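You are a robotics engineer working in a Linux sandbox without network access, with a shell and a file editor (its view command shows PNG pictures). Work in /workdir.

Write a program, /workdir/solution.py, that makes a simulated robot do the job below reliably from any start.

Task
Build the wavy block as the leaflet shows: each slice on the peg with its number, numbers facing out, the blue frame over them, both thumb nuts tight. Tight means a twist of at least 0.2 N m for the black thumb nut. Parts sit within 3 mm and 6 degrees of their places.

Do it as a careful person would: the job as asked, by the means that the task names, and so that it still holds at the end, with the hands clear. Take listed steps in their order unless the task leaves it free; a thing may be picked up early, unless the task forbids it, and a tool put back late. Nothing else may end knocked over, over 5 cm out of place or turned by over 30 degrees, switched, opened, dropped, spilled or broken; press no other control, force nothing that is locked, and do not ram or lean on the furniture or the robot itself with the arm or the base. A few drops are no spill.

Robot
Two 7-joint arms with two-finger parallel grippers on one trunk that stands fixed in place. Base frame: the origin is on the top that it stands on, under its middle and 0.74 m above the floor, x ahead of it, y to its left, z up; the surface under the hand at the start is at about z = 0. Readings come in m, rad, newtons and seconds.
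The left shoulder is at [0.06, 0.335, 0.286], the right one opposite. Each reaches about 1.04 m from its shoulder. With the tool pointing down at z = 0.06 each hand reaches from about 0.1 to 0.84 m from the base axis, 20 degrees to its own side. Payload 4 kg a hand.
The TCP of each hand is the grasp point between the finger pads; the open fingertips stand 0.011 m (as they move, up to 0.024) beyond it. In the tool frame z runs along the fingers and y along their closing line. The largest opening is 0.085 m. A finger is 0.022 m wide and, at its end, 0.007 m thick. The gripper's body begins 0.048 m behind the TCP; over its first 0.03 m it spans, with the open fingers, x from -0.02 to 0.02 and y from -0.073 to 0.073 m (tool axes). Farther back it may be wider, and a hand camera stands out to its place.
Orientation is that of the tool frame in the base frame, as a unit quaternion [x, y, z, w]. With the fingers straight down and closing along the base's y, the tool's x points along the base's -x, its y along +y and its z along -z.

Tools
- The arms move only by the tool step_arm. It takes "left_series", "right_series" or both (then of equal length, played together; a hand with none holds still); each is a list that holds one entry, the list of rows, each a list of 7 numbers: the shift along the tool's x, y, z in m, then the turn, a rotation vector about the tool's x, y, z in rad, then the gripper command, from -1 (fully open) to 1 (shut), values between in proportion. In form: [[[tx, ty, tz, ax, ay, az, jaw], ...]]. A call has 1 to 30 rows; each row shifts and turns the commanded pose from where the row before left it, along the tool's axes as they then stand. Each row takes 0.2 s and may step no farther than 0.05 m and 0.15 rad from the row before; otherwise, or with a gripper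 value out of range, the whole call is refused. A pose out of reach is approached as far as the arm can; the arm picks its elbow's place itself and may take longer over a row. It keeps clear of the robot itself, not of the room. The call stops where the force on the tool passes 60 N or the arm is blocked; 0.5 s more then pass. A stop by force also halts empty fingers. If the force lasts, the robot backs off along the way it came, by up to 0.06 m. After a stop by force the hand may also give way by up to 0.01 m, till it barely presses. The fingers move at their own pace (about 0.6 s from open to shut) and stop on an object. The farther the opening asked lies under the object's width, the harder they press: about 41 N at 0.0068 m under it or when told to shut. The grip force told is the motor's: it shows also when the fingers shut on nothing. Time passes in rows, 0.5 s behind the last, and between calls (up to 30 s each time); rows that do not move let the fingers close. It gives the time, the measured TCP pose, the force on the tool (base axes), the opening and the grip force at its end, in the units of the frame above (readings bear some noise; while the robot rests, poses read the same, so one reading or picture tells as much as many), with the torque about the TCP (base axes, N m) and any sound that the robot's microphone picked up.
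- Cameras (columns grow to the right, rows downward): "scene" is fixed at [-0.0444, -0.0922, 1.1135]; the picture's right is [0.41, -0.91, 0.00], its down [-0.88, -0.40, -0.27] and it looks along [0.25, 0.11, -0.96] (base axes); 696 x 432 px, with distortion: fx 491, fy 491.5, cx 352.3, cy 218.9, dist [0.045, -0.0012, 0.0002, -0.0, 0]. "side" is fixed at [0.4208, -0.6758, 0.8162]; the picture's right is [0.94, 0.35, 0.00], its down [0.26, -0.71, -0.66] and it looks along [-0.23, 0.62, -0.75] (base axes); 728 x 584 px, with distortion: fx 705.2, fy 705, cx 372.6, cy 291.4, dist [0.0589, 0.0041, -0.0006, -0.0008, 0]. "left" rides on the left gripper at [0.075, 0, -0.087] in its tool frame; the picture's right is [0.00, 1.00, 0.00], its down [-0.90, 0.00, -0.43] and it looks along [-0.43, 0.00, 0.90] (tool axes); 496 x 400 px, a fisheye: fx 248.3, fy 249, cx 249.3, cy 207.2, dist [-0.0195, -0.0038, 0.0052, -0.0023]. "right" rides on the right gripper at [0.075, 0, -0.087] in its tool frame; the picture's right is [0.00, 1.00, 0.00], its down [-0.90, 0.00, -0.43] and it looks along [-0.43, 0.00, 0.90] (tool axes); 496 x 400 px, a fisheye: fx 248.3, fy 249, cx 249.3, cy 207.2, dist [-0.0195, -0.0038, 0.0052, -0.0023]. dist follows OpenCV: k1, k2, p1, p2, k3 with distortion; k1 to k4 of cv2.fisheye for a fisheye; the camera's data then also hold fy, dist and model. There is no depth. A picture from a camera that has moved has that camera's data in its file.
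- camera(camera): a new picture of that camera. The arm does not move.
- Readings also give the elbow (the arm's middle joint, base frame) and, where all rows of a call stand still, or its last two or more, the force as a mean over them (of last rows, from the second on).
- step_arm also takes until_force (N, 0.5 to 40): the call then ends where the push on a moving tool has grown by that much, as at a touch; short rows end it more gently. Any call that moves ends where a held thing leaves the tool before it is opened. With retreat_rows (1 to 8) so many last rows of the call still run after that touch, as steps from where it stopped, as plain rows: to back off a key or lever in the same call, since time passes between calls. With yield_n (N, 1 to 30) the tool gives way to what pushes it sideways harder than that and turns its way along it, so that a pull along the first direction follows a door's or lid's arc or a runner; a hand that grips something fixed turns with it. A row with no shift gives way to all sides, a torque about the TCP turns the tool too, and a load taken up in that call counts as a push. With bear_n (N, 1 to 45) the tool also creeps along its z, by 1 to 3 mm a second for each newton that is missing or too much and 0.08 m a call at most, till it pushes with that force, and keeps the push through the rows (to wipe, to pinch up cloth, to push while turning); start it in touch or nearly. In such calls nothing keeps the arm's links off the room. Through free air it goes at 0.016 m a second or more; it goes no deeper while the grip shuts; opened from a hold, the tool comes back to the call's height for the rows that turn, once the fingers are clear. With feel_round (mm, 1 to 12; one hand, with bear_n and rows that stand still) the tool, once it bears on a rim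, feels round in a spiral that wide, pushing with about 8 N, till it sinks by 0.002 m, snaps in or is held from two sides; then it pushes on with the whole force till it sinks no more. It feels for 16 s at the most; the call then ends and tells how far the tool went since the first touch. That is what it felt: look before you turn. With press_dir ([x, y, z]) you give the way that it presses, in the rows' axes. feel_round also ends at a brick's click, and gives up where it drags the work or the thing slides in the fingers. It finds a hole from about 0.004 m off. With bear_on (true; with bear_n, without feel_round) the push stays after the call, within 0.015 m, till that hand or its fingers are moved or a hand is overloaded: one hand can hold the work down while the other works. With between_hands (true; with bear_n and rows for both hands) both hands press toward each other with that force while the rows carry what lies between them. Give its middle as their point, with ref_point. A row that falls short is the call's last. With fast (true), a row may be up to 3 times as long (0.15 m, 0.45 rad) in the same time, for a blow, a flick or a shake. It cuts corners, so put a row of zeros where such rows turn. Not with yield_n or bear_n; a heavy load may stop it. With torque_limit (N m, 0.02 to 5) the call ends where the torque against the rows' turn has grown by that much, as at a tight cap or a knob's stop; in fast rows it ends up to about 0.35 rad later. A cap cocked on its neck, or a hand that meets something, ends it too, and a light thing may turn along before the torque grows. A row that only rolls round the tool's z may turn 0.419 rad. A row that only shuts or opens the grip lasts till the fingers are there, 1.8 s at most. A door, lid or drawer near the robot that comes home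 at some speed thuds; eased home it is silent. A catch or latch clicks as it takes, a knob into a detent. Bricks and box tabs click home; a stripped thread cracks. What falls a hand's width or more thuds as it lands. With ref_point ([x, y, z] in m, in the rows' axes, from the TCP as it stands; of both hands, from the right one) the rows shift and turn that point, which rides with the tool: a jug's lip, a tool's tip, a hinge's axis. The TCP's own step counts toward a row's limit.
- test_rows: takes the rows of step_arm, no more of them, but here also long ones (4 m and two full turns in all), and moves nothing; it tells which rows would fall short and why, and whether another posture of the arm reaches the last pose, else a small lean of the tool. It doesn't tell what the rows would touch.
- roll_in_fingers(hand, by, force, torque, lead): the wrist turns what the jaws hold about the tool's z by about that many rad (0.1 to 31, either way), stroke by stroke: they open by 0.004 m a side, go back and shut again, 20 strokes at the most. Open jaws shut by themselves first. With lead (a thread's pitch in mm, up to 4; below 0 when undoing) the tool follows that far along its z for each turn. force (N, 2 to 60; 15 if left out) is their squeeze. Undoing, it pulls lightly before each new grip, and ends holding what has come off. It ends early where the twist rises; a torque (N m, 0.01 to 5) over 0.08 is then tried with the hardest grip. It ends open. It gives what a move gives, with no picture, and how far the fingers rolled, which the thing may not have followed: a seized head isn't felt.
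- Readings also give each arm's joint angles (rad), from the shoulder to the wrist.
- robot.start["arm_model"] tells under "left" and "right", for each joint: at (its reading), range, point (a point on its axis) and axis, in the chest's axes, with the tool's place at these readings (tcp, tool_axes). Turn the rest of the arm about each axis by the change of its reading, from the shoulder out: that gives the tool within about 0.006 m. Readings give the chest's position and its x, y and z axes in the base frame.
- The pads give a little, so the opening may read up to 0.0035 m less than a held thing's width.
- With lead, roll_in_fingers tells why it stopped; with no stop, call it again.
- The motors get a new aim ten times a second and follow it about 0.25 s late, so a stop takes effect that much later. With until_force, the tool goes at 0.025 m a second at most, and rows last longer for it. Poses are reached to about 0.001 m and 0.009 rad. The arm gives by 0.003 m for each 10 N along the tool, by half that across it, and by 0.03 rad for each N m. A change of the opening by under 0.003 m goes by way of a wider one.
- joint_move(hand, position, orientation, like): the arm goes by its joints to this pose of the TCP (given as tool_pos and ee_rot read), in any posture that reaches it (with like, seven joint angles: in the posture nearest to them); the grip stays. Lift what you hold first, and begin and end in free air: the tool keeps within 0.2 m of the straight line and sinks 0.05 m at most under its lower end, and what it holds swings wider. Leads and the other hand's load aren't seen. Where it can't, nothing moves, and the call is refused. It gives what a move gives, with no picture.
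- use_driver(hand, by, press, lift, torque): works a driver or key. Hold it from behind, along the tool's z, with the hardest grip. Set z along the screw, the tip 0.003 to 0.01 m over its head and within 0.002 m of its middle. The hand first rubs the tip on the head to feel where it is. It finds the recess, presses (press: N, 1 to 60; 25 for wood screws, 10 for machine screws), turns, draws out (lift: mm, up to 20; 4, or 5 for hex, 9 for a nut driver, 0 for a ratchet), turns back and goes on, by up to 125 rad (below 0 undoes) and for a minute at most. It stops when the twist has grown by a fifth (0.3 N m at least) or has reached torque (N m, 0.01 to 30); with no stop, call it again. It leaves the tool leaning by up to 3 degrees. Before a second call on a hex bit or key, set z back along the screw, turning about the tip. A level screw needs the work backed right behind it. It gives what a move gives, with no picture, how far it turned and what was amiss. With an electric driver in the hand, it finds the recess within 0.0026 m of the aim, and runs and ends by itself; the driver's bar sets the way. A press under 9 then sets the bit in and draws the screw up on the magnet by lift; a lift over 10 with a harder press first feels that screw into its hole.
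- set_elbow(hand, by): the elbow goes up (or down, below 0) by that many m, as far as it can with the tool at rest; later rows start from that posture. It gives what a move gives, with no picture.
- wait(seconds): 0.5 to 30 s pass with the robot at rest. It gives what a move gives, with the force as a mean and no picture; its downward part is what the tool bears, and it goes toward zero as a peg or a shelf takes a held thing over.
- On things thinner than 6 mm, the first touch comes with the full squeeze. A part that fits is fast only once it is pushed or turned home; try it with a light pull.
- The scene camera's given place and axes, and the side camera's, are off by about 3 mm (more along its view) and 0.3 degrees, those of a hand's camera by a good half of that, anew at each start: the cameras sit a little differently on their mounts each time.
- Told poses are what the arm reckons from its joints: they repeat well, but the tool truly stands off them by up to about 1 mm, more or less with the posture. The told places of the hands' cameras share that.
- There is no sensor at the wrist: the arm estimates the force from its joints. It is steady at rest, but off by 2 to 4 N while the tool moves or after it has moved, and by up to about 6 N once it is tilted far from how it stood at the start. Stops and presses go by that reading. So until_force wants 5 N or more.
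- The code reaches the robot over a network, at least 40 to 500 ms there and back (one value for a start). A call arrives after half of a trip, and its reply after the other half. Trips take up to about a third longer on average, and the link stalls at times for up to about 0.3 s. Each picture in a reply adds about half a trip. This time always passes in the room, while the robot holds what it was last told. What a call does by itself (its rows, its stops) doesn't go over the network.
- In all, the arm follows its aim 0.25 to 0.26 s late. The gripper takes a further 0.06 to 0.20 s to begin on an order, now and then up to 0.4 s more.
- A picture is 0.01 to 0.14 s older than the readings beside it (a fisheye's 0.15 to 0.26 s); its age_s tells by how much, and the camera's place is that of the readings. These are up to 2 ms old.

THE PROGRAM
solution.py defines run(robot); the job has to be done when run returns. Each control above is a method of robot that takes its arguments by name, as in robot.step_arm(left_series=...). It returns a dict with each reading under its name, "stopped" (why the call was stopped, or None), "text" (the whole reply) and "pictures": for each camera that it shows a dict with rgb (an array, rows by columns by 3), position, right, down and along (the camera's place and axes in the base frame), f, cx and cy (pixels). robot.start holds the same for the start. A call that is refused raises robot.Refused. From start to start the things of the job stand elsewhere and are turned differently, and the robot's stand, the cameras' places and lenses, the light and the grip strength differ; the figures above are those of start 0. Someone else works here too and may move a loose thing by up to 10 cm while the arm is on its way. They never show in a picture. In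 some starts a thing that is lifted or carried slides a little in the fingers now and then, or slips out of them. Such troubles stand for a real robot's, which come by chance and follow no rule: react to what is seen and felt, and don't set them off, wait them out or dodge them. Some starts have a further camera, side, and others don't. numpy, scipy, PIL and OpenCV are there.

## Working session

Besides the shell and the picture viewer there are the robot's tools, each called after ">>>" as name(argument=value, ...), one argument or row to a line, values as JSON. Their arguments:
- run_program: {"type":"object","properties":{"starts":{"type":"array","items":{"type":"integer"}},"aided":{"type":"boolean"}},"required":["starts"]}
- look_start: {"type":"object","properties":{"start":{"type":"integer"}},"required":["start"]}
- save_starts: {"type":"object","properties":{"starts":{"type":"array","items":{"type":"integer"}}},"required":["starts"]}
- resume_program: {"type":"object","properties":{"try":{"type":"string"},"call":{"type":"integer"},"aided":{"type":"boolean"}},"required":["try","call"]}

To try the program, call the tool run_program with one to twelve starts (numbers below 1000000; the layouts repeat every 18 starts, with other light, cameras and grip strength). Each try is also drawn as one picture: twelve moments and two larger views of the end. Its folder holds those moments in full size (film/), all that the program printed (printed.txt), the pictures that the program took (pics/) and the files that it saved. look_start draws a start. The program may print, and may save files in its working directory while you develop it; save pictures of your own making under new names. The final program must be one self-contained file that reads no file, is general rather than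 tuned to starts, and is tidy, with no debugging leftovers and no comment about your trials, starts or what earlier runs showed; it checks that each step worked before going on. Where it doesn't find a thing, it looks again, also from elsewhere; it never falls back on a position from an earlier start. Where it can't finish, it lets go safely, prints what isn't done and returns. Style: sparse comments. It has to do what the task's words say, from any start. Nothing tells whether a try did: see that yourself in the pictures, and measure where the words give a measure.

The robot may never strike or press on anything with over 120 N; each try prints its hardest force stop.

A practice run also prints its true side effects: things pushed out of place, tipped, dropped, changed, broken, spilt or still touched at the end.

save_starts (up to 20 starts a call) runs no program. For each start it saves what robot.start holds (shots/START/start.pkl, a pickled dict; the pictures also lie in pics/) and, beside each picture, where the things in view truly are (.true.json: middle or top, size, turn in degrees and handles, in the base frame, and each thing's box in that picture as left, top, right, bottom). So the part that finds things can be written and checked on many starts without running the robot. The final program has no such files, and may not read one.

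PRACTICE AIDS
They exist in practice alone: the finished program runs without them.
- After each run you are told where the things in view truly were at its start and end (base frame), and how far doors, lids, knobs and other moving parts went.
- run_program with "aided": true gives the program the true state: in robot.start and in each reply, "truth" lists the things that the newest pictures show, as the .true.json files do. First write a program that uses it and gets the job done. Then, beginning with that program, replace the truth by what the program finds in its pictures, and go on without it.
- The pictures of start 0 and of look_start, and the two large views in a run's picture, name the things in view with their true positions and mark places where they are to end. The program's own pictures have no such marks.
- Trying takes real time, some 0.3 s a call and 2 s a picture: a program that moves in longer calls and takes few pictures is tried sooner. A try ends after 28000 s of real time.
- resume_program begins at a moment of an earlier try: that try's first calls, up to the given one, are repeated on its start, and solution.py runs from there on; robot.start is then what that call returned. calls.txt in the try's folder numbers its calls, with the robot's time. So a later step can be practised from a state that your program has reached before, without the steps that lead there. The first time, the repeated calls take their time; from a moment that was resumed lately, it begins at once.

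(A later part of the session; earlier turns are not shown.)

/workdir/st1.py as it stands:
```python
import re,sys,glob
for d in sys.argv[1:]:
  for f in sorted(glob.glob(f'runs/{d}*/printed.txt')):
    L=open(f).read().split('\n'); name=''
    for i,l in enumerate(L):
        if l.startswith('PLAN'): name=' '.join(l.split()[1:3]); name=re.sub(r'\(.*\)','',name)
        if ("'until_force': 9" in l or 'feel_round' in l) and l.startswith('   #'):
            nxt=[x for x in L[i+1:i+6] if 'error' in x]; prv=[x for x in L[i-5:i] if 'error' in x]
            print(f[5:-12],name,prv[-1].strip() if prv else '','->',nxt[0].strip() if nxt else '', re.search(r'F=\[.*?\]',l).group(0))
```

```bash
cd /workdir && grep -hE "feel_round" runs/008_start*/printed.txt | cut -c1-420; python3 st1.py 008 | cut -c1-150 | head -90
```

```text
   #40 115.5 step_arm left {'bear_n': 12, 'feel_round': 3} p=[0.2898, 0.1216, 0.0508] F=[1.3, -1.4, 2.5] w=0.0521 q7=0.789 stopped in row 2 (left hand): it sank and bears again, or is held from two sides; the commanded pose is now the measured one {'the left tool went since the first touch': [-0.0028, 0.0012, -0.0089]}
   #48 125.4 step_arm left {'bear_n': 12, 'feel_round': 3} p=[0.2898, 0.1218, 0.0507] F=[1.0, -0.3, 1.8] w=0.0521 q7=0.785 stopped in row 2 (left hand): it sank and bears again, or is held from two sides; the commanded pose is now the measured one {'the left tool went since the first touch': [-0.0033, 0.0022, -0.0088]}
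   #56 135.5 step_arm left {'bear_n': 12, 'feel_round': 3} p=[0.2897, 0.1217, 0.0507] F=[1.3, -0.4, 2.8] w=0.0521 q7=0.764 stopped in row 2 (left hand): it sank and bears again, or is held from two sides; the commanded pose is now the measured one {'the left tool went since the first touch': [-0.0027, 0.0014, -0.0088]}
   #64 144.9 step_arm left {'bear_n': 12, 'feel_round': 3} p=[0.2903, 0.1216, 0.0506] F=[0.9, -0.4, 1.7] w=0.0521 q7=0.763 stopped in row 2 (left hand): it sank and bears again, or is held from two sides; the commanded pose is now the measured one {'the left tool went since the first touch': [-0.0022, 0.0021, -0.0089]}
   #106 213.2 step_arm left {'bear_n': 12, 'feel_round': 3} p=[0.2899, 0.1023, 0.0506] F=[1.1, -1.1, 2.0] w=0.0521 q7=0.764 stopped in row 2 (left hand): it sank and bears again, or is held from two sides; the commanded pose is now the measured one {'the left tool went since the first touch': [-0.0026, 0.0018, -0.0088]}
   #114 223.3 step_arm left {'bear_n': 12, 'feel_round': 3} p=[0.2897, 0.1019, 0.0505] F=[1.7, 0.7, 2.6] w=0.0521 q7=0.749 stopped in row 2 (left hand): it sank and bears again, or is held from two sides; the commanded pose is now the measured one {'the left tool went since the first touch': [-0.0022, 0.0017, -0.0088]}
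   #122 233.2 step_arm left {'bear_n': 12, 'feel_round': 3} p=[0.2899, 0.1021, 0.0504] F=[0.9, -0.3, 2.4] w=0.0521 q7=0.74 stopped in row 2 (left hand): it sank and bears again, or is held from two sides; the commanded pose is now the measured one {'the left tool went since the first touch': [-0.0027, 0.0011, -0.0088]}
   #130 242.7 step_arm left {'bear_n': 12, 'feel_round': 3} p=[0.2903, 0.102, 0.0504] F=[0.8, -0.9, 2.3] w=0.0521 q7=0.733 stopped in row 2 (left hand): it sank and bears again, or is held from two sides; the commanded pose is now the measured one {'the left tool went since the first touch': [-0.0023, 0.0019, -0.0089]}
   #154 293.6 step_arm left {'bear_n': 12, 'feel_round': 3} p=[0.29, 0.0839, 0.0515] F=[0.9, 0.5, 2.0] w=0.0521 q7=0.698 stopped in row 2 (left hand): it sank and bears again, or is held from two sides; the commanded pose is now the measured one {'the left tool went since the first touch': [-0.0003, 0.0004, 0.0001]}
   #224 411.3 step_arm left {'bear_n': 12, 'feel_round': 3} p=[0.2899, 0.0272, 0.0621] F=[0.4, -0.8, 1.3] w=0.0521 q7=0.606 stopped in row 2 (left hand): it sank and bears again, or is held from two sides; the commanded pose is now the measured one {'the left tool went since the first touch': [-0.0023, 0.0023, -0.0088]}
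   #232 421.1 step_arm left {'bear_n': 12, 'feel_round': 3} p=[0.2899, 0.0272, 0.0621] F=[1.3, -0.8, 1.7] w=0.0521 q7=0.602 stopped in row 2 (left hand): it sank and bears again, or is held from two sides; the commanded pose is now the measured one {'the left tool went since the first touch': [-0.0031, 0.0019, -0.0089]}
   #39 109.3 step_arm left {'bear_n': 12, 'feel_round': 3} p=[0.291, -0.0791, 0.05] F=[-0.8, -0.4, 1.8] w=0.0518 q7=0.489 stopped in row 2 (left hand): it sank and bears again, or is held from two sides; the commanded pose is now the measured one {'the left tool went since the first touch': [-0.0005, -0.0008, -0.009]}
   #85 196.7 step_arm right {'bear_n': 12, 'feel_round': 3} p=[0.2905, -0.116, 0.0515] F=[-1.0, 1.0, 3.7] w=0.0518 q7=-2.227 stopped in row 2 (right hand): it sank and bears again, or is held from two sides; the commanded pose is now the measured one {'the right tool went since the first touch': [-0.0004, 0.0033, -0.009]}
   #93 207.6 step_arm right {'bear_n': 12, 'feel_round': 3} p=[0.2906, -0.1158, 0.0516] F=[-0.2, 0.2, 4.0] w=0.0518 q7=-2.211 stopped in row 2 (right hand): it sank and bears again, or is held from two sides; the commanded pose is now the measured one {'the right tool went since the first touch': [-0.0003, 0.0034, -0.0088]}
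   #101 218.0 step_arm right {'bear_n': 12, 'feel_round': 3} p=[0.2908, -0.1158, 0.0513] F=[-1.2, 0.8, 3.9] w=0.0518 q7=-2.197 stopped in row 2 (right hand): it sank and bears again, or is held from two sides; the commanded pose is now the measured one {'the right tool went since the first touch': [0.0, 0.0034, -0.009]}
   #109 228.5 step_arm right {'bear_n': 12, 'feel_round': 3} p=[0.2908, -0.1162, 0.0515] F=[-1.5, 2.1, 4.0] w=0.0518 q7=-2.171 stopped in row 2 (right hand): it sank and bears again, or is held from two sides; the commanded pose is now the measured one {'the right tool went since the first touch': [-0.0001, 0.0031, -0.0089]}
   #186 338.5 step_arm right {'bear_n': 12, 'feel_round': 3} p=[0.2909, -0.1535, 0.0645] F=[-0.2, 1.7, 2.5] w=0.0518 q7=-2.138 stopped in row 2 (right hand): it sank and bears again, or is held from two sides; the commanded pose is now the measured one {'the right tool went since the first touch': [0.0001, 0.0034, -0.009]}
   #111 261.1 step_arm left {'bear_n': 12, 'feel_round': 3} p=[0.2899, 0.0668, 0.0632] F=[1.3, -2.0, 1.2] w=0.052 q7=0.675 stopped in row 2 (left hand): it sank and bears again, or is held from two sides; the commanded pose is now the measured one {'the left tool went since the first touch': [-0.001, 0.0034, -0.0087]}
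   #160 364.3 step_arm left {'bear_n': 12, 'feel_round': 3} p=[0.2898, 0.0286, 0.0631] F=[1.0, -1.8, 0.1] w=0.052 q7=0.618 stopped in row 2 (left hand): it sank and bears again, or is held from two sides; the commanded pose is now the measured one {'the left tool went since the first touch': [-0.002, 0.0033, -0.0088]}
   #205 446.9 step_arm left {'bear_n': 12, 'feel_round': 3} p=[0.2904, 0.0104, 0.0534] F=[-1.6, -0.9, 0.2] w=0.052 q7=0.607 stopped in row 2 (left hand): it sank and bears again, or is held from two sides; the commanded pose is now the measured one {'the left tool went since the first touch': [-0.0003, 0.0011, 0.0002]}
   #40 108.0 step_arm left {'bear_n': 12, 'feel_round': 3} p=[0.2898, 0.0197, 0.0507] F=[1.6, -1.4, 1.3] w=0.052 q7=0.59 stopped in row 2 (left hand): it sank and bears again, or is held from two sides; the commanded pose is now the measured one {'the left tool went since the first touch': [0.0027, -0.0005, -0.0088]}
   #48 117.2 step_arm left {'bear_n': 12, 'feel_round': 3} p=[0.2898, 0.0194, 0.0508] F=[2.1, -2.1, 0.4] w=0.052 q7=0.592 stopped in row 2 (left hand): it sank and bears again, or is held from two sides; the commanded pose is now the measured one {'the left tool went since the first touch': [0.0026, 0.0002, -0.0086]}
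   #58 125.6 step_arm left {'bear_n': 12, 'feel_round': 3} p=[0.2898, 0.0194, 0.0508] F=[0.7, -0.9, 0.6] w=0.052 q7=0.574 stopped in row 2 (left hand): it sank and bears again, or is held from two sides; the commanded pose is now the measured one {'the left tool went since the first touch': [0.0018, -0.0003, -0.0088]}
   #66 133.9 step_arm left {'bear_n': 12, 'feel_round': 3} p=[0.2898, 0.0196, 0.0506] F=[1.2, 0.1, 0.3] w=0.052 q7=0.578 stopped in row 2 (left hand): it sank and bears again, or is held from two sides; the commanded pose is now the measured one {'the left tool went since the first touch': [0.0028, 0.0, -0.0088]}
   #164 263.0 step_arm left {'bear_n': 12, 'feel_round': 3} p=[0.2899, -0.015, 0.0523] F=[1.3, -0.4, 1.7] w=0.052 q7=0.569 stopped in row 2 (left hand): it sank and bears again, or is held from two sides; the commanded pose is now the measured one {'the left tool went since the first touch': [0.002, 0.001, -0.0088]}
   #172 271.1 step_arm left {'bear_n': 12, 'feel_round': 3} p=[0.29, -0.0151, 0.0524] F=[0.2, -0.9, 0.6] w=0.052 q7=0.567 stopped in row 2 (left hand): it sank and bears again, or is held from two sides; the commanded pose is now the measured one {'the left tool went since the first touch': [0.002, 0.0008, -0.0087]}
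   #197 307.7 step_arm right {'bear_n': 12, 'feel_round': 3} p=[0.2898, -0.0339, 0.0627] F=[3.5, -0.4, 1.7] w=0.052 q7=-2.438 stopped in row 2 (right hand): it sank and bears again, or is held from two sides; the commanded pose is now the measured one {'the right tool went since the first touch': [-0.0029, -0.0001, -0.009]}
   #205 316.6 step_arm right {'bear_n': 12, 'feel_round': 3} p=[0.2898, -0.0342, 0.0632] F=[1.8, -0.4, 0.4] w=0.052 q7=-2.417 stopped in row 2 (right hand): it sank and bears again, or is held from two sides; the commanded pose is now the measured one {'the right tool went since the first touch': [-0.0027, -0.0006, -0.0089]}
   #213 325.6 step_arm right {'bear_n': 12, 'feel_round': 3} p=[0.2894, -0.0341, 0.0631] F=[-0.3, 0.1, 2.7] w=0.052 q7=-2.414 stopped in row 2 (right hand): it sank and bears again, or is held from two sides; the commanded pose is now the measured one {'the right tool went since the first touch': [-0.0028, -0.001, -0.0088]}
   #221 334.8 step_arm right {'bear_n': 12, 'feel_round': 3} p=[0.2896, -0.0337, 0.0627] F=[2.2, 0.3, 1.1] w=0.052 q7=-2.407 stopped in row 2 (right hand): it sank and bears again, or is held from two sides; the commanded pose is now the measured one {'the right tool went since the first touch': [-0.0033, 0.0009, -0.0089]}
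   #276 409.7 step_arm left {'bear_n': 12, 'feel_round': 3} p=[0.2898, -0.0536, 0.065] F=[1.1, 1.1, 0.9] w=0.052 q7=0.496 stopped in row 2 (left hand): it sank and bears again, or is held from two sides; the commanded pose is now the measured one {'the left tool went since the first touch': [0.0019, 0.0003, -0.0087]}
   #342 505.4 step_arm left {'bear_n': 12, 'feel_round': 3} p=[0.2898, -0.0914, 0.0523] F=[0.9, 0.0, 0.1] w=0.052 q7=0.461 stopped in row 2 (left hand): it sank and bears again, or is held from two sides; the commanded pose is now the measured one {'the left tool went since the first touch': [0.0019, 0.0004, -0.009]}
008_start0 slice1 left error [0.2 0.2 11.0 | 0.3 0.5 0.0] -> error [-0.8 -2.2 0.5 | 0.5 -0.8 0.2] F=[1.0, -0.7, 2.5]
008_start0 slice1 left error [0.2 0.2 11.0 | 0.3 0.5 0.0] -> error [-0.8 -2.2 0.5 | 0.5 -0.8 0.2] F=[1.3, -1.4, 2.5]
008_start0 slice1 left error [-0.4 -0.1 10.2 | -0.5 -0.3 0.0] -> error [-1.1 -2.3 0.1 | 0.1 -1.0 -0.1] F=[0.8, -0.3, 2.0]
008_start0 slice1 left error [-0.4 -0.1 10.2 | -0.5 -0.3 0.0] -> error [-1.1 -2.3 0.1 | 0.1 -1.0 -0.1] F=[1.0, -0.3, 1.8]
008_start0 slice1 left error [0.5 0.1 12.0 | -0.0 0.2 -0.4] -> error [-1.1 -2.2 0.3 | 0.4 -0.4 -0.2] F=[0.4, 0.9, 0.9]
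008_start0 slice1 left error [0.5 0.1 12.0 | -0.0 0.2 -0.4] -> error [-1.1 -2.2 0.3 | 0.4 -0.4 -0.2] F=[1.3, -0.4, 2.8]
008_start0 slice1 left error [-0.6 0.1 10.8 | -0.1 0.0 -0.0] -> error [-0.9 -1.9 0.5 | 0.5 -0.7 -0.0] F=[1.1, -0.6, 1.3]
008_start0 slice1 left error [-0.6 0.1 10.8 | -0.1 0.0 -0.0] -> error [-0.9 -1.9 0.5 | 0.5 -0.7 -0.0] F=[0.9, -0.4, 1.7]
008_start0 slice2 left error [-0.2 0.3 10.6 | -0.6 -0.2 0.3] -> error [-1.3 -2.2 -0.5 | 0.3 -0.5 -0.1] F=[1.3, -1.0, 0.9]
008_start0 slice2 left error [-0.2 0.3 10.6 | -0.6 -0.2 0.3] -> error [-1.3 -2.2 -0.5 | 0.3 -0.5 -0.1] F=[1.1, -1.1, 2.0]
008_start0 slice2 left error [-0.2 0.3 10.7 | -0.4 -0.2 0.3] -> error [-1.6 -2.4 -0.4 | 0.2 0.0 -0.0] F=[1.2, 0.4, 1.6]
008_start0 slice2 left error [-0.2 0.3 10.7 | -0.4 -0.2 0.3] -> error [-1.6 -2.4 -0.4 | 0.2 0.0 -0.0] F=[1.7, 0.7, 2.6]
008_start0 slice2 left error [0.2 0.1 10.1 | -0.2 -0.4 0.0] -> error [-1.5 -2.3 -0.3 | 0.3 0.1 -0.3] F=[0.7, 0.1, 2.3]
008_start0 slice2 left error [0.2 0.1 10.1 | -0.2 -0.4 0.0] -> error [-1.5 -2.3 -0.3 | 0.3 0.1 -0.3] F=[0.9, -0.3, 2.4]
008_start0 slice2 left error [-0.4 0.4 11.4 | -0.0 -0.2 -0.1] -> error [-1.0 -1.8 0.8 | 1.1 0.5 -0.3] F=[0.4, -0.7, 2.0]
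008_start0 slice2 left error [-0.4 0.4 11.4 | -0.0 -0.2 -0.1] -> error [-1.0 -1.8 0.8 | 1.1 0.5 -0.3] F=[0.8, -0.9, 2.3]
008_start0 slice3 left error [-0.3 0.3 10.9 | -0.3 0.1 -0.0] -> error [0.1 -0.2 0.8 | 0.8 0.3 0.4] F=[1.1, 0.2, 1.5]
008_start0 slice3 left error [-0.3 0.3 10.9 | -0.3 0.1 -0.0] -> error [0.1 -0.2 0.8 | 0.8 0.3 0.4] F=[0.9, 0.5, 2.0]
008_start0 slice4 left error [-0.4 0.5 11.1 | -0.2 0.2 -0.1] -> error [-0.2 0.4 -0.1 | 0.4 0.3 0.2] F=[0.4, 2.0, 5.8]
008_start0 slice5 right error [-0.5 -0.5 10.6 | -0.0 -0.2 -0.2] -> error [0.2 1.6 0.5 | -0.0 0.2 0.3] F=[0.7, -4.3, 4.2]
008_start0 slice6 left error [0.2 -0.1 10.8 | 0.2 0.1 -0.0] -> error [-1.1 -2.0 0.2 | 0.6 -0.2 0.0] F=[0.6, -0.7, 1.8]
008_start0 slice6 left error [0.2 -0.1 10.8 | 0.2 0.1 -0.0] -> error [-1.1 -2.0 0.2 | 0.6 -0.2 0.0] F=[0.4, -0.8, 1.3]
008_start0 slice6 left error [0.6 -0.4 10.3 | -0.3 -0.2 0.1] -> error [-1.4 -2.0 -0.4 | 0.5 -0.7 -0.1] F=[0.1, -0.1, 1.1]
008_start0 slice6 left error [0.6 -0.4 10.3 | -0.3 -0.2 0.1] -> error [-1.4 -2.0 -0.4 | 0.5 -0.7 -0.1] F=[1.3, -0.8, 1.7]
008_start0 slice7 left error [0.4 -0.2 11.3 | 0.2 -0.2 0.0] -> error [0.5 -0.1 1.4 | 0.6 0.7 -0.1] F=[0.1, -0.6, 2.4]
008_start0 slice8 left error [0.4 0.2 11.9 | 0.3 0.4 -0.0] -> error [0.2 -0.1 0.2 | 0.4 0.4 -0.2] F=[-0.1, 1.6, 7.6]
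008_start0 frame left error [0.4 -0.6 66.8 | 0.0 0.0 -0.2] -> error [-1.1 0.0 25.5 | 0.7 -0.3 -0.2] F=[1.5, -1.1, 0.2]
008_start0 frame left error [-1.1 0.0 25.5 | 0.7 -0.3 -0.2] -> error [-0.7 -0.0 1.1 | 0.3 -0.4 0.2] F=[1.6, -0.8, -0.1]
008_start1 slice1 left error [-0.3 0.4 11.8 | 0.2 0.1 -0.0] -> error [2.0 0.0 0.4 | 0.3 -0.5 0.2] F=[-1.1, 0.6, 1.0]
008_start1 slice1 left error [-0.3 0.4 11.8 | 0.2 0.1 -0.0] -> error [2.0 0.0 0.4 | 0.3 -0.5 0.2] F=[-0.8, -0.4, 1.8]
008_start1 slice2 left error [0.3 0.1 11.9 | 0.2 -0.0 -0.6] -> error [-0.7 -0.1 -0.5 | 0.3 -0.0 0.1] F=[-1.1, 3.1, 6.8]
008_start1 slice3 right error [-0.4 0.2 10.9 | 0.0 -0.1 0.3] -> error [-3.3 -0.1 -0.8 | 0.5 -0.1 -0.3] F=[-1.0, 0.7, 4.2]
008_start1 slice3 right error [-0.4 0.2 10.9 | 0.0 -0.1 0.3] -> error [-3.3 -0.1 -0.8 | 0.5 -0.1 -0.3] F=[-1.0, 1.0, 3.7]
008_start1 slice3 right error [0.4 0.5 11.2 | -0.1 -0.0 -0.3] -> error [-3.5 -0.3 -0.7 | 0.1 -0.2 0.5] F=[-0.6, 1.3, 4.2]
008_start1 slice3 right error [0.4 0.5 11.2 | -0.1 -0.0 -0.3] -> error [-3.5 -0.3 -0.7 | 0.1 -0.2 0.5] F=[-0.2, 0.2, 4.0]
008_start1 slice3 right error [0.2 -0.1 11.4 | 0.1 0.2 0.0] -> error [-3.1 0.2 -0.8 | 0.4 -0.5 0.1] F=[-0.7, 0.4, 3.2]
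008_start1 slice3 right error [0.2 -0.1 11.4 | 0.1 0.2 0.0] -> error [-3.1 0.2 -0.8 | 0.4 -0.5 0.1] F=[-1.2, 0.8, 3.9]
008_start1 slice3 right error [0.6 0.1 11.2 | 0.2 0.2 -0.1] -> error [-3.1 0.3 -0.8 | 0.4 -0.3 0.1] F=[0.2, -1.7, 4.0]
008_start1 slice3 right error [0.6 0.1 11.2 | 0.2 0.2 -0.1] -> error [-3.1 0.3 -0.8 | 0.4 -0.3 0.1] F=[-1.5, 2.1, 4.0]
008_start1 slice3 right error [-0.3 0.0 11.8 | -0.5 0.1 0.0] -> error [-0.4 -0.1 -0.4 | -0.2 -0.2 0.8] F=[-0.6, 1.7, 3.9]
008_start1 slice4 left error [1.2 0.1 10.8 | 0.2 -0.0 -0.1] -> error [1.6 0.3 -0.5 | -0.1 -0.5 -0.0] F=[-1.2, -2.8, 2.4]
008_start1 slice5 right error [-0.7 0.6 11.6 | -0.2 0.3 -0.1] -> error [-1.7 0.2 1.7 | 1.0 -0.1 -0.2] F=[-0.5, 1.2, 5.1]
008_start1 slice5 right error [-0.7 0.6 11.6 | -0.2 0.3 -0.1] -> error [-1.7 0.2 1.7 | 1.0 -0.1 -0.2] F=[-0.2, 1.7, 2.5]
008_start3 slice1 right error [-0.7 0.5 11.3 | 1.0 0.1 -0.4] -> error [-0.5 -0.2 -0.1 | -0.4 -0.1 0.4] F=[-1.9, -2.5, 8.6]
008_start3 slice2 left error [-0.3 -0.2 11.1 | 0.1 -0.1 0.4] -> error [-0.9 -0.1 -0.8 | -0.1 0.1 0.3] F=[-0.2, 1.0, 0.0]
008_start3 slice3 left error [0.4 -0.7 10.5 | -0.5 0.1 0.1] -> error [-0.6 0.4 -1.0 | 0.0 -0.1 0.1] F=[-1.1, 0.5, 2.7]
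008_start3 slice4 left error [-0.0 0.8 10.5 | 0.6 -0.2 -0.3] -> error [-0.2 -0.1 -0.1 | -0.4 0.4 0.1] F=[-0.1, 0.8, 5.1]
008_start3 slice5 right error [-0.4 -0.3 11.2 | 0.0 0.2 -0.2] -> error [-0.2 0.3 0.0 | -0.1 0.2 -0.0] F=[-0.2, -2.2, 7.5]
008_start3 slice6 left error [0.2 0.7 11.3 | 0.3 -0.1 0.1] -> error [-0.6 -0.4 -0.2 | -0.1 0.2 0.2] F=[-0.2, 0.3, 1.6]
008_start3 slice7 right error [-0.6 0.0 10.9 | -0.3 -0.3 -0.3] -> error [-0.4 0.6 -0.6 | 0.0 0.0 0.2] F=[0.6, 0.6, 2.5]
008_start3 slice8 right error [-0.6 -0.1 11.4 | -0.1 0.5 -0.2] -> error [-0.6 -0.3 -0.3 | -0.4 0.3 0.6] F=[1.7, -1.2, 1.3]
008_start3 frame right error [-0.2 -0.4 90.1 | 0.6 -0.2 -0.0] -> error [0.9 0.4 24.7 | -0.2 0.0 -0.1] F=[0.5, 0.3, -0.6]
008_start3 frame right error [0.9 0.4 24.7 | -0.2 0.0 -0.1] -> error [-0.8 0.3 1.3 | -0.3 0.5 -0.2] F=[-1.4, -1.4, 1.6]
008_start4 slice1 right error [-0.5 -0.2 11.1 | 0.5 -0.1 -0.2] -> error [-0.1 -0.1 0.6 | -0.4 0.3 0.1] F=[-0.4, -1.5, 6.3]
008_start4 slice2 right error [-0.6 0.5 11.1 | 0.1 0.0 -0.2] -> error [-0.6 0.1 -0.7 | 0.5 -0.2 -0.5] F=[-0.5, -1.1, 2.5]
008_start4 slice3 right error [0.7 -0.6 10.7 | -0.1 -0.1 0.2] -> error [-0.2 0.4 0.1 | -0.2 0.3 -0.1] F=[-1.5, -2.0, 5.2]
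008_start4 slice4 left error [0.5 -0.0 10.8 | -0.6 -0.3 0.2] -> error [-1.8 -1.0 -0.4 | -0.2 -0.7 0.4] F=[0.5, 0.8, 0.7]
008_start4 slice4 left error [0.5 -0.0 10.8 | -0.6 -0.3 0.2] -> error [-1.8 -1.0 -0.4 | -0.2 -0.7 0.4] F=[1.3, -2.0, 1.2]
008_start4 slice5 right error [-0.3 -0.3 11.2 | 0.1 -0.0 0.0] -> error [0.3 0.5 0.1 | 0.2 0.2 0.1] F=[-1.0, -2.7, 6.8]
008_start4 slice6 left error [-0.4 0.2 10.7 | -0.1 -0.0 0.4] -> error [-1.4 -0.9 -0.1 | 0.4 -0.7 -0.1] F=[0.1, -0.1, 0.2]
008_start4 slice6 left error [-0.4 0.2 10.7 | -0.1 -0.0 0.4] -> error [-1.4 -0.9 -0.1 | 0.4 -0.7 -0.1] F=[1.0, -1.8, 0.1]
008_start4 slice7 left error [0.9 -0.2 11.8 | -0.4 0.5 -0.1] -> error [-1.3 -0.6 -0.7 | 0.3 -1.7 0.7] F=[0.0, -1.1, -1.5]
008_start4 slice7 left error [0.9 -0.2 11.8 | -0.4 0.5 -0.1] -> error [-1.3 -0.6 -0.7 | 0.3 -1.7 0.7] F=[-1.6, -0.9, 0.2]
008_start4 slice8 left error [-0.3 0.2 11.6 | 0.2 0.3 -0.2] -> error [0.1 -0.1 0.2 | 0.0 0.5 0.2] F=[-1.6, 1.5, 5.0]
008_start4 frame left error [0.1 -1.0 89.7 | 0.4 0.3 0.1] -> error [0.1 0.1 26.0 | 0.2 0.7 0.3] F=[0.1, -0.9, -1.0]
008_start4 frame left error [0.1 0.1 26.0 | 0.2 0.7 0.3] -> error [-0.1 0.0 1.7 | -0.6 0.6 -0.3] F=[-0.7, -2.2, -0.6]
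008_start5 slice1 right error [-0.2 0.2 11.1 | 0.0 0.1 0.2] -> error [-0.4 -0.0 0.4 | -0.0 -0.0 0.1] F=[-0.5, 1.4, 4.1]
008_start5 slice2 right error [-0.2 -0.3 10.8 | -0.3 0.1 0.0] -> error [-0.3 0.1 0.2 | -0.6 0.5 0.3] F=[0.4, -0.4, 3.5]
008_start5 slice3 right error [0.1 0.1 10.8 | 0.0 0.1 0.2] -> error [-0.7 0.1 -0.4 | 0.1 0.3 0.2] F=[-1.6, 2.0, 4.1]
008_start6 slice1 left error [0.2 0.3 11.8 | -0.1 0.0 -0.2] -> error [0.4 2.2 1.4 | -0.2 0.4 0.2] F=[1.3, -1.2, 0.0]
008_start6 slice1 left error [0.2 0.3 11.8 | -0.1 0.0 -0.2] -> error [0.4 2.2 1.4 | -0.2 0.4 0.2] F=[1.6, -1.4, 1.3]
008_start6 slice1 left error [0.3 0.4 10.4 | -0.2 0.2 0.1] -> error [0.1 2.1 0.9 | -0.3 0.1 -0.3] F=[0.8, -1.0, 1.2]
008_start6 slice1 left error [0.3 0.4 10.4 | -0.2 0.2 0.1] -> error [0.1 2.1 0.9 | -0.3 0.1 -0.3] F=[2.1, -2.1, 0.4]
008_start6 slice1 left error [-0.8 -0.8 11.0 | 0.3 -0.0 -0.1] -> error [0.6 2.2 1.4 | -0.1 0.4 0.3] F=[1.1, -0.7, 0.6]
008_start6 slice1 left error [-0.8 -0.8 11.0 | 0.3 -0.0 -0.1] -> error [0.6 2.2 1.4 | -0.1 0.4 0.3] F=[0.7, -0.9, 0.6]
008_start6 slice1 left error [0.4 1.0 10.8 | 0.0 0.2 0.3] -> error [0.3 2.2 1.1 | -0.3 0.3 -0.2] F=[0.7, -0.1, 0.6]
008_start6 slice1 left error [0.4 1.0 10.8 | 0.0 0.2 0.3] -> error [0.3 2.2 1.1 | -0.3 0.3 -0.2] F=[1.2, 0.1, 0.3]
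008_start6 slice1 left error [0.7 -0.9 12.9 | -1.1 0.3 -0.0] -> error [-0.3 0.3 1.1 | -0.5 0.4 0.6] F=[0.3, -1.1, 0.6]
008_start6 slice2 right error [-0.9 0.3 10.8 | -0.1 -0.1 -0.0] -> error [-0.4 -0.2 -0.1 | 0.3 0.4 -0.1] F=[0.7, 0.4, 3.7]
008_start6 slice3 left error [0.1 -0.7 12.3 | -0.4 0.1 0.2] -> error [-0.1 2.0 0.3 | -0.2 0.2 0.4] F=[0.1, -0.4, 0.9]
008_start6 slice3 left error [0.1 -0.7 12.3 | -0.4 0.1 0.2] -> error [-0.1 2.0 0.3 | -0.2 0.2 0.4] F=[1.3, -0.4, 1.7]
008_start6 slice3 left error [-0.0 0.2 10.7 | -0.0 -0.1 0.1] -> error [-0.1 1.9 0.4 | -0.5 0.4 0.1] F=[0.0, -1.6, -0.3]
008_start6 slice3 left error [-0.0 0.2 10.7 | -0.0 -0.1 0.1] -> error [-0.1 1.9 0.4 | -0.5 0.4 0.1] F=[0.2, -0.9, 0.6]
008_start6 slice4 right error [-0.0 0.3 11.1 | 0.1 0.1 0.1] -> error [0.3 -2.2 0.6 | 0.6 0.1 -0.2] F=[1.1, -0.6, 0.1]
008_start6 slice4 right error [-0.0 0.3 11.1 | 0.1 0.1 0.1] -> error [0.3 -2.2 0.6 | 0.6 0.1 -0.2] F=[3.5, -0.4, 1.7]
008_start6 slice4 right error [-0.5 -0.1 11.0 | -0.1 0.0 -0.1] -> error [0.1 -2.2 0.4 | 0.5 0.6 0.0] F=[2.8, 0.2, 1.0]
008_start6 slice4 right error [-0.5 -0.1 11.0 | -0.1 0.0 -0.1] -> error [0.1 -2.2 0.4 | 0.5 0.6 0.0] F=[1.8, -0.4, 0.4]
008_start6 slice4 right error [0.4 -0.3 10.8 | 0.1 -0.1 0.1] -> error [-0.0 -2.2 0.2 | 0.6 0.6 -0.2] F=[-0.2, -0.1, 1.4]
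008_start6 slice4 right error [0.4 -0.3 10.8 | 0.1 -0.1 0.1] -> error [-0.0 -2.2 0.2 | 0.6 0.6 -0.2] F=[-0.3, 0.1, 2.7]
008_start6 slice4 right error [-0.6 -0.2 10.6 | -0.2 0.0 -0.3] -> error [0.2 -2.2 0.4 | 0.6 -0.0 0.1] F=[0.1, -0.1, 2.3]
```

```bash
cd /workdir && echo START0; awk '/^PLAN nut/{f=1} f' runs/008_start0/printed.txt | cut -c1-250 | head -48; echo START3;  awk '/^PLAN nut/{f=1} f' runs/008_start3/printed.txt | cut -c1-250 | head -75
```

```text
START0
PLAN nut(0.175,-0.241,0) left ('fit', np.float64(5.235987755982989), 0.0, 0.0) final=True goal=[ 0.2896 -0.0542] q=[ 1.3707  0.8097  0.      1.2534  0.0006  1.0775 -0.3238] -> [ 1.0293  0.4968  0.      1.7407 -0.0001  0.9039  2.1127]
   #327 537.8 joint_move right  p=[-0.1153, -0.6317, 0.323] F=[0.8, -1.4, -2.2] w=0.0669 q7=-2.513  
   #328 539.1 step_arm left  p=[0.29, 0.0405, 0.1312] F=[1.7, -0.8, 1.4] w=0.0451 q7=0.667  
   #329 542.8 joint_move left  p=[0.1747, -0.2405, 0.1175] F=[0.9, 0.3, 0.5] w=0.0451 q7=-0.321  
   picture p120 left (#330) cpu=51
     follow nut(0.175,-0.241,0) moved [0.3 -0.0 -0.0 | -0.0 -0.0 0.0] there=True support 0.70
   #331 544.5 step_arm left  p=[0.1749, -0.241, 0.0456] F=[0.1, -0.7, 1.1] w=0.0451 q7=-0.323  
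   picture p121 left (#332) cpu=51
     follow nut(0.175,-0.241,0) moved [0.2 0.0 0.1 | -0.0 -0.0 0.0] there=True support 0.52
   #333 546.0 step_arm left {'until_force': 10} p=[0.1746, -0.2405, 0.0276] F=[0.4, -0.5, 1.8] w=0.0451 q7=-0.325  
   picture p122 left (#334) cpu=51
     follow nut(0.175,-0.241,0) moved [-0.3 -0.4 0.1 | -0.0 -0.0 -0.0] there=True support 0.47
   #335 547.6 step_arm left  p=[0.1746, -0.2407, 0.0281] F=[0.1, -0.7, 1.8] w=0.0255 q7=-0.325  
   #336 548.8 step_arm left  p=[0.1753, -0.2404, 0.118] F=[0.8, 0.0, 0.0] w=0.0255 q7=-0.325  
   #337 556.8 joint_move left  p=[0.29, -0.0547, 0.1518] F=[0.3, -1.3, 0.9] w=0.0255 q7=2.121  
   #338 558.0 step_arm left  p=[0.2898, -0.0541, 0.0822] F=[0.8, -0.2, 1.1] w=0.0255 q7=2.142  
   picture p123 left (#339) cpu=51
     hole [ 0.2 -0.8  0. ] contrast 0.82
     plate [-0.4 -0.1 0.3 | -0.0 0.0 0.0] support 0.85
   #340 559.1 step_arm left  p=[0.291, -0.0543, 0.075] F=[0.7, -0.1, 1.7] w=0.0255 q7=2.135  
   picture p124 left (#341) cpu=51
     hole [0. 0. 0.] contrast 0.83
     plate [-0.1 0.2 -0.1 | 0.0 -0.0 0.0] support 0.85
   #342 560.1 step_arm left  p=[0.2911, -0.0541, 0.0748] F=[0.2, -0.6, 1.6] w=0.0255 q7=2.154  
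   #343 561.8 step_arm left {'until_force': 6} p=[0.2914, -0.0538, 0.068] F=[0.5, 0.4, 2.1] w=0.0252 q7=2.152 stopped in row 5 (left hand): TOUCH's line, as far along as the tool got 
   #344 565.8 step_arm left {'bear_n': 5, 'torque_limit': 0.4} p=[0.2841, -0.0648, 0.0629] F=[-6.3, -25.8, -16.3] w=0.0249 q7=3.086  {'left hand out of reach, approached as far as the arm can': 'row 16 (row 16: joint 7 at its end (1 is at the shoulde
   #345 567.0 step_arm left {'until_force': 6} p=[0.2843, -0.0639, 0.0641] F=[0.1, -0.5, 1.6] w=0.0249 q7=3.07 stopped in row 3 (left hand): TOUCH's line, as far along as the tool got 
   #346 630.1 roll_in_fingers left {'by': 31, 'force': 20, 'torque': 0.45, 'lead': 1.0} p=[0.2912, -0.0538, 0.0613] F=[0.0, -1.5, 1.4] w=0.0577 q7=2.946  {'fingers rolled': 12.217, 'strokes': 5}
   #347 702.2 roll_in_fingers left {'by': 31, 'force': 20, 'torque': 0.45, 'lead': 1.0} p=[0.2904, -0.0533, 0.0584] F=[2.4, -0.4, 1.6] w=0.0389 q7=2.826  {'fingers rolled': 15.533, 'strokes': 6}
   #348 770.8 roll_in_fingers left {'by': 31, 'force': 20, 'torque': 0.45, 'lead': 1.0} p=[0.2904, -0.0538, 0.0581] F=[-0.2, 0.3, 1.4] w=0.0375 q7=1.826  {'fingers rolled': 11.414, 'strokes': 6}
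   #349 785.3 roll_in_fingers left {'by': 31, 'force': 20, 'torque': 0.45, 'lead': 1.0} p=[0.2904, -0.0536, 0.0577] F=[0.8, -0.4, 1.3] w=0.0389 q7=2.539 the twist at the wrist rose to the torque asked for {'fingers rolled': 0.646, 'strokes': 2}
   picture p125 left (#350) cpu=51
   #351 786.8 step_arm left  p=[0.2902, -0.0537, 0.1478] F=[1.8, -0.8, 1.6] w=0.0389 q7=2.658  
   picture p126 left (#352) cpu=51
PLAN nut(0.198,0.213,0) right ('fit', np.float64(0.5235987755982988), 0.0, 0.0) final=True goal=[0.2897 0.174 ] q=[ 1.3204  0.763   0.      1.3512  0.0008  1.0264 -0.7972] -> [1.1409 0.71   0.     1.3355 0.0001 1.0963 2.0004]
   #353 790.9 joint_move left  p=[0.4909, 0.5192, 0.2625] F=[0.5, -0.1, 1.6] w=0.0389 q7=2.588  
   #354 794.6 joint_move left  p=[-0.0237, 0.7802, 0.4482] F=[1.4, 0.1, 3.1] w=0.0389 q7=2.545  
   #355 796.9 joint_move left  p=[-0.1693, 0.7263, 0.3465] F=[0.3, -1.1, 2.1] w=0.0389 q7=2.644  
   #356 798.0 step_arm right  p=[-0.115, -0.6314, 0.3231] F=[-0.4, 0.6, -1.2] w=0.0448 q7=-2.513  
   #357 801.1 joint_move right  p=[0.2094, -0.6212, 0.3878] F=[-0.9, -1.2, -0.6] w=0.0448 q7=-2.279  
   #358 805.4 joint_move right  p=[0.5226, -0.285, 0.2785] F=[-0.1, -3.0, -2.9] w=0.0448 q7=-1.534  
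   #359 809.6 joint_move right  p=[0.1967, 0.2133, 0.1179] F=[0.2, -2.1, -1.5] w=0.0448 q7=-0.815  
   picture p127 right (#360) cpu=52
     follow nut(0.200,0.212,-0) moved [2.4 -1.4 -0.0 | 0.0 -0.0 0.0] there=True support 0.67
   #361 811.3 step_arm right  p=[0.2006, 0.2119, 0.046] F=[0.3, -0.6, -1.2] w=0.0448 q7=-0.803  
   picture p128 right (#362) cpu=52
     follow nut(0.199,0.211,-0) moved [-1.1 -0.4 -0.0 | 0.0 -0.0 0.0] there=True support 0.55
   #363 812.9 step_arm right {'until_force': 10} p=[0.1996, 0.2109, 0.0273] F=[0.1, -1.0, 0.5] w=0.0448 q7=-0.805  
START3
PLAN nut(0.564,-0.330,0) right ('fit', np.float64(4.1887902047863905), 0.0, 0.0) final=True goal=[ 0.2901 -0.0545] q=[-0.0019  0.6524  0.      1.5785  0.      0.9107 -2.0925] -> [ 0.8709  0.3318  0.      2.0251 -0.001   0.7854  2.2692]
   #258 516.5 step_arm right  p=[0.2905, 0.0404, 0.1302] F=[0.5, 0.2, 0.0] w=0.0451 q7=-2.531  
   #259 520.2 joint_move right  p=[0.564, -0.33, 0.1168] F=[-0.8, 0.7, 1.9] w=0.0451 q7=-2.065  
   picture p095 right (#260) cpu=57
     follow nut(0.564,-0.330,0) moved [0.0 0.0 0.0 | 0.0 0.0 0.0] there=False support 0.13
     see: new [] gone ['nut(0.564,-0.330,0)'] missing []
planning anew: the nut is not as it seemed
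   picture p096 right (#261) cpu=60
PLAN nut(0.254,-0.195,-0) left ('fit', np.float64(0.0), 0.0, 0.0) final=True goal=[ 0.2901 -0.0545] q=[ 1.2146  0.7612  0.      1.3545  0.0016  1.0252 -1.2154] -> [ 1.0281  0.4981  0.      1.7389 -0.0011  0.905   2.1163]
   #262 531.3 joint_move right  p=[0.3933, -0.432, 0.3231] F=[1.6, -0.4, 0.3] w=0.0451 q7=-2.058  
   #263 532.8 step_arm left  p=[0.1309, 0.5066, 0.3687] F=[0.7, -0.1, 0.3] w=0.0448 q7=0.585  
   #264 536.9 joint_move left  p=[0.4584, 0.3231, 0.2963] F=[0.1, 1.2, 0.7] w=0.0448 q7=-0.321  
   #265 540.9 joint_move left  p=[0.2533, -0.1944, 0.1175] F=[1.3, -0.9, 0.5] w=0.0448 q7=-1.223  
   picture p097 left (#266) cpu=64
     follow nut(0.254,-0.194,-0) moved [-0.5 0.8 0.0 | -0.0 -0.0 -0.0] there=True support 0.65
   #267 543.5 step_arm left  p=[0.254, -0.1935, 0.0453] F=[-0.4, 0.3, 0.2] w=0.0448 q7=-1.222  
   picture p098 left (#268) cpu=65
     follow nut(0.254,-0.194,-0) moved [-0.2 -0.0 -0.0 | -0.0 -0.0 -0.0] there=True support 0.53
   #269 545.8 step_arm left {'until_force': 10} p=[0.2535, -0.1935, 0.0266] F=[1.0, 0.3, 0.6] w=0.0448 q7=-1.222  
   picture p099 left (#270) cpu=65
     follow nut(0.253,-0.194,0) moved [-0.3 -0.1 -0.1 | -0.0 -0.0 0.0] there=True support 0.52
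   #271 547.9 step_arm left  p=[0.2539, -0.1936, 0.0275] F=[0.6, -1.1, -0.3] w=0.0259 q7=-1.222  
   #272 549.6 step_arm left  p=[0.2536, -0.1935, 0.1178] F=[-0.2, 0.1, 1.0] w=0.0255 q7=-1.22  
   #273 560.3 joint_move left  p=[0.2899, -0.0545, 0.1514] F=[-0.4, 0.0, 2.2] w=0.0255 q7=2.129  
   #274 561.8 step_arm left  p=[0.2902, -0.0543, 0.0815] F=[0.2, -0.2, -0.8] w=0.0255 q7=2.149  
   picture p100 left (#275) cpu=65
     hole [ 0.2 -0.2  0. ] contrast 0.87
     plate [0.0 0.4 0.5 | -0.0 0.0 0.1] support 0.86
   #276 563.4 step_arm left  p=[0.2913, -0.0548, 0.0749] F=[0.3, 0.2, 1.7] w=0.0255 q7=2.155  
   picture p101 left (#277) cpu=65
     hole [-0.2  0.2  0. ] contrast 0.85
     plate [-0.2 0.4 0.5 | -0.0 0.0 0.0] support 0.87
   #278 565.2 step_arm left  p=[0.2902, -0.0548, 0.0752] F=[2.2, 2.2, -0.7] w=0.0255 q7=2.152  
   #279 567.5 step_arm left {'until_force': 6} p=[0.2908, -0.0544, 0.0674] F=[1.1, 1.8, -0.1] w=0.0252 q7=2.15 stopped in row 6 (left hand): TOUCH's line, as far along as the tool got 
   #280 572.5 step_arm left {'bear_n': 5, 'torque_limit': 0.4} p=[0.263, -0.0913, 0.0563] F=[1.2, 1.1, 0.3] w=0.0 q7=3.084 stopped in row 17 (left hand): the held thing left the tool; the commanded pose is now the measured one {'left hand out of reac
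trying again: the nut slipped out of the fingers
   #281 574.6 step_arm left  p=[0.262, -0.0903, 0.1295] F=[0.5, -0.6, 0.5] w=0.0 q7=3.054  
PLAN nut(0.392,0.260,-0) left ('fit', np.float64(3.665191429188092), 0.0, 0.0) final=True goal=[ 0.2894 -0.054 ] q=[0.2053 0.3634 0.     2.1336 0.0016 0.6435 2.4114] -> [ 1.0289  0.4964  0.      1.7418 -0.0013  0.9036  2.1174]
   #282 576.3 step_arm left  p=[0.2621, -0.0903, 0.1296] F=[0.4, 0.8, 1.5] w=0.0444 q7=3.061  
   #283 579.6 joint_move left  p=[0.251, 0.0211, 0.1466] F=[0.5, 0.5, -0.4] w=0.0444 q7=2.773  
   #284 583.8 joint_move left  p=[0.3912, 0.26, 0.118] F=[-0.5, 0.1, -0.1] w=0.0444 q7=2.417  
   picture p102 left (#285) cpu=65
     follow nut(0.391,0.261,-0) moved [-0.8 0.6 0.1 | 0.0 -0.0 -0.0] there=True support 0.64
   #286 586.2 step_arm left  p=[0.3904, 0.2602, 0.0464] F=[1.0, -0.5, 0.6] w=0.0444 q7=2.405  
   picture p103 left (#287) cpu=66
     follow nut(0.391,0.261,-0) moved [0.0 0.4 0.2 | 0.0 -0.0 -0.0] there=True support 0.51
   #288 588.4 step_arm left {'until_force': 10} p=[0.3906, 0.2608, 0.0285] F=[1.0, 0.5, 0.5] w=0.0444 q7=2.402  
   picture p104 left (#289) cpu=66
     follow nut(0.391,0.261,-0) moved [-0.2 0.0 0.2 | -0.0 0.0 0.0] there=True support 0.46
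   #290 590.5 step_arm left  p=[0.3909, 0.2607, 0.0287] F=[2.1, 1.2, 1.8] w=0.0259 q7=2.402  
   #291 592.0 step_arm left  p=[0.3903, 0.2609, 0.119] F=[-1.8, -0.4, -1.0] w=0.0259 q7=2.417  
   #292 595.2 joint_move left  p=[0.2889, -0.0538, 0.1517] F=[-1.0, -0.4, -1.2] w=0.0259 q7=2.152  
   #293 596.7 step_arm left  p=[0.2895, -0.0542, 0.0831] F=[-1.1, -0.4, 3.1] w=0.0259 q7=2.14  
   picture p105 left (#294) cpu=66
     hole [0. 0. 0.] contrast 0.93
     plate [-0.2 0.2 0.3 | -0.0 0.0 0.1] support 0.86
   #295 598.4 step_arm left  p=[0.2895, -0.0542, 0.0831] F=[-3.4, 3.8, 19.6] w=0.0259 q7=2.138  
   picture p106 left (#296) cpu=66
     hole [0. 0. 0.] contrast 0.95
     plate [-0.2 0.2 0.3 | -0.0 0.0 0.0] support 0.85
   #297 600.1 step_arm left  p=[0.2902, -0.0544, 0.079] F=[-4.4, 6.8, 27.8] w=0.0259 q7=2.136  
   #298 601.8 step_arm left {'until_force': 6} p=[0.2902, -0.0543, 0.0774] F=[0.2, 0.8, 3.3] w=0.0259 q7=2.131 stopped in row 4 (left hand): TOUCH's line, as far along as the tool got 
   #299 606.0 step_arm left {'bear_n': 5, 'torque_limit': 0.4} p=[0.29, -0.0546, 0.0791] F=[1.3, 0.6, 0.2] w=0.0255 q7=3.086  {'left hand out of reach, approached as far as the arm can': 'row 16 (row 16: joint 7 at its end (1 is at the shoulder); sho
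   #300 607.9 step_arm left {'until_force': 6} p=[0.2904, -0.054, 0.0827] F=[0.0, 0.5, -0.1] w=0.0255 q7=3.061  
trying again: the nut's thread did not catch
   #301 609.4 step_arm left  p=[0.29, -0.0541, 0.1305] F=[0.7, 0.1, 0.3] w=0.0255 q7=3.06  
   #302 614.8 joint_move left  p=[0.2595, 0.0594, 0.1564] F=[-0.7, 1.3, -1.5] w=0.0255 q7=2.018  
   #303 617.4 joint_move left  p=[0.3201, -0.1748, 0.1172] F=[1.0, 0.4, 0.5] w=0.0255 q7=1.536  
   picture p107 left (#304) cpu=66
   #305 621.2 step_arm left  p=[0.3203, -0.1751, 0.0423] F=[1.0, -1.4, 0.3] w=0.0255 q7=1.529  
   #306 622.2 step_arm left  p=[0.3203, -0.1749, 0.0359] F=[-0.1, 0.3, -0.4] w=0.0255 q7=1.527  
   #307 624.1 step_arm left {'until_force': 6} p=[0.3202, -0.1751, 0.0241] F=[0.1, 1.1, 2.5] w=0.0255 q7=1.527  
   #308 625.4 step_arm left  p=[0.32, -0.1745, 0.023] F=[-0.8, 0.7, 0.2] w=0.0395 q7=1.527  
   #309 626.8 step_arm left  p=[0.3197, -0.1747, 0.1138] F=[0.6, 0.5, 0.8] w=0.0395 q7=1.532  
PLAN nut(0.320,-0.175,0) left ('fit', np.float64(3.665191429188092), 0.0, 0.0) final=True goal=[ 0.2894 -0.054 ] q=[1.093  0.7795 0.     1.3167 0.     1.0454 1.525 ] -> [ 1.0289  0.4964  0.      1.7418 -0.0013  0.9036  2.1174]
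```

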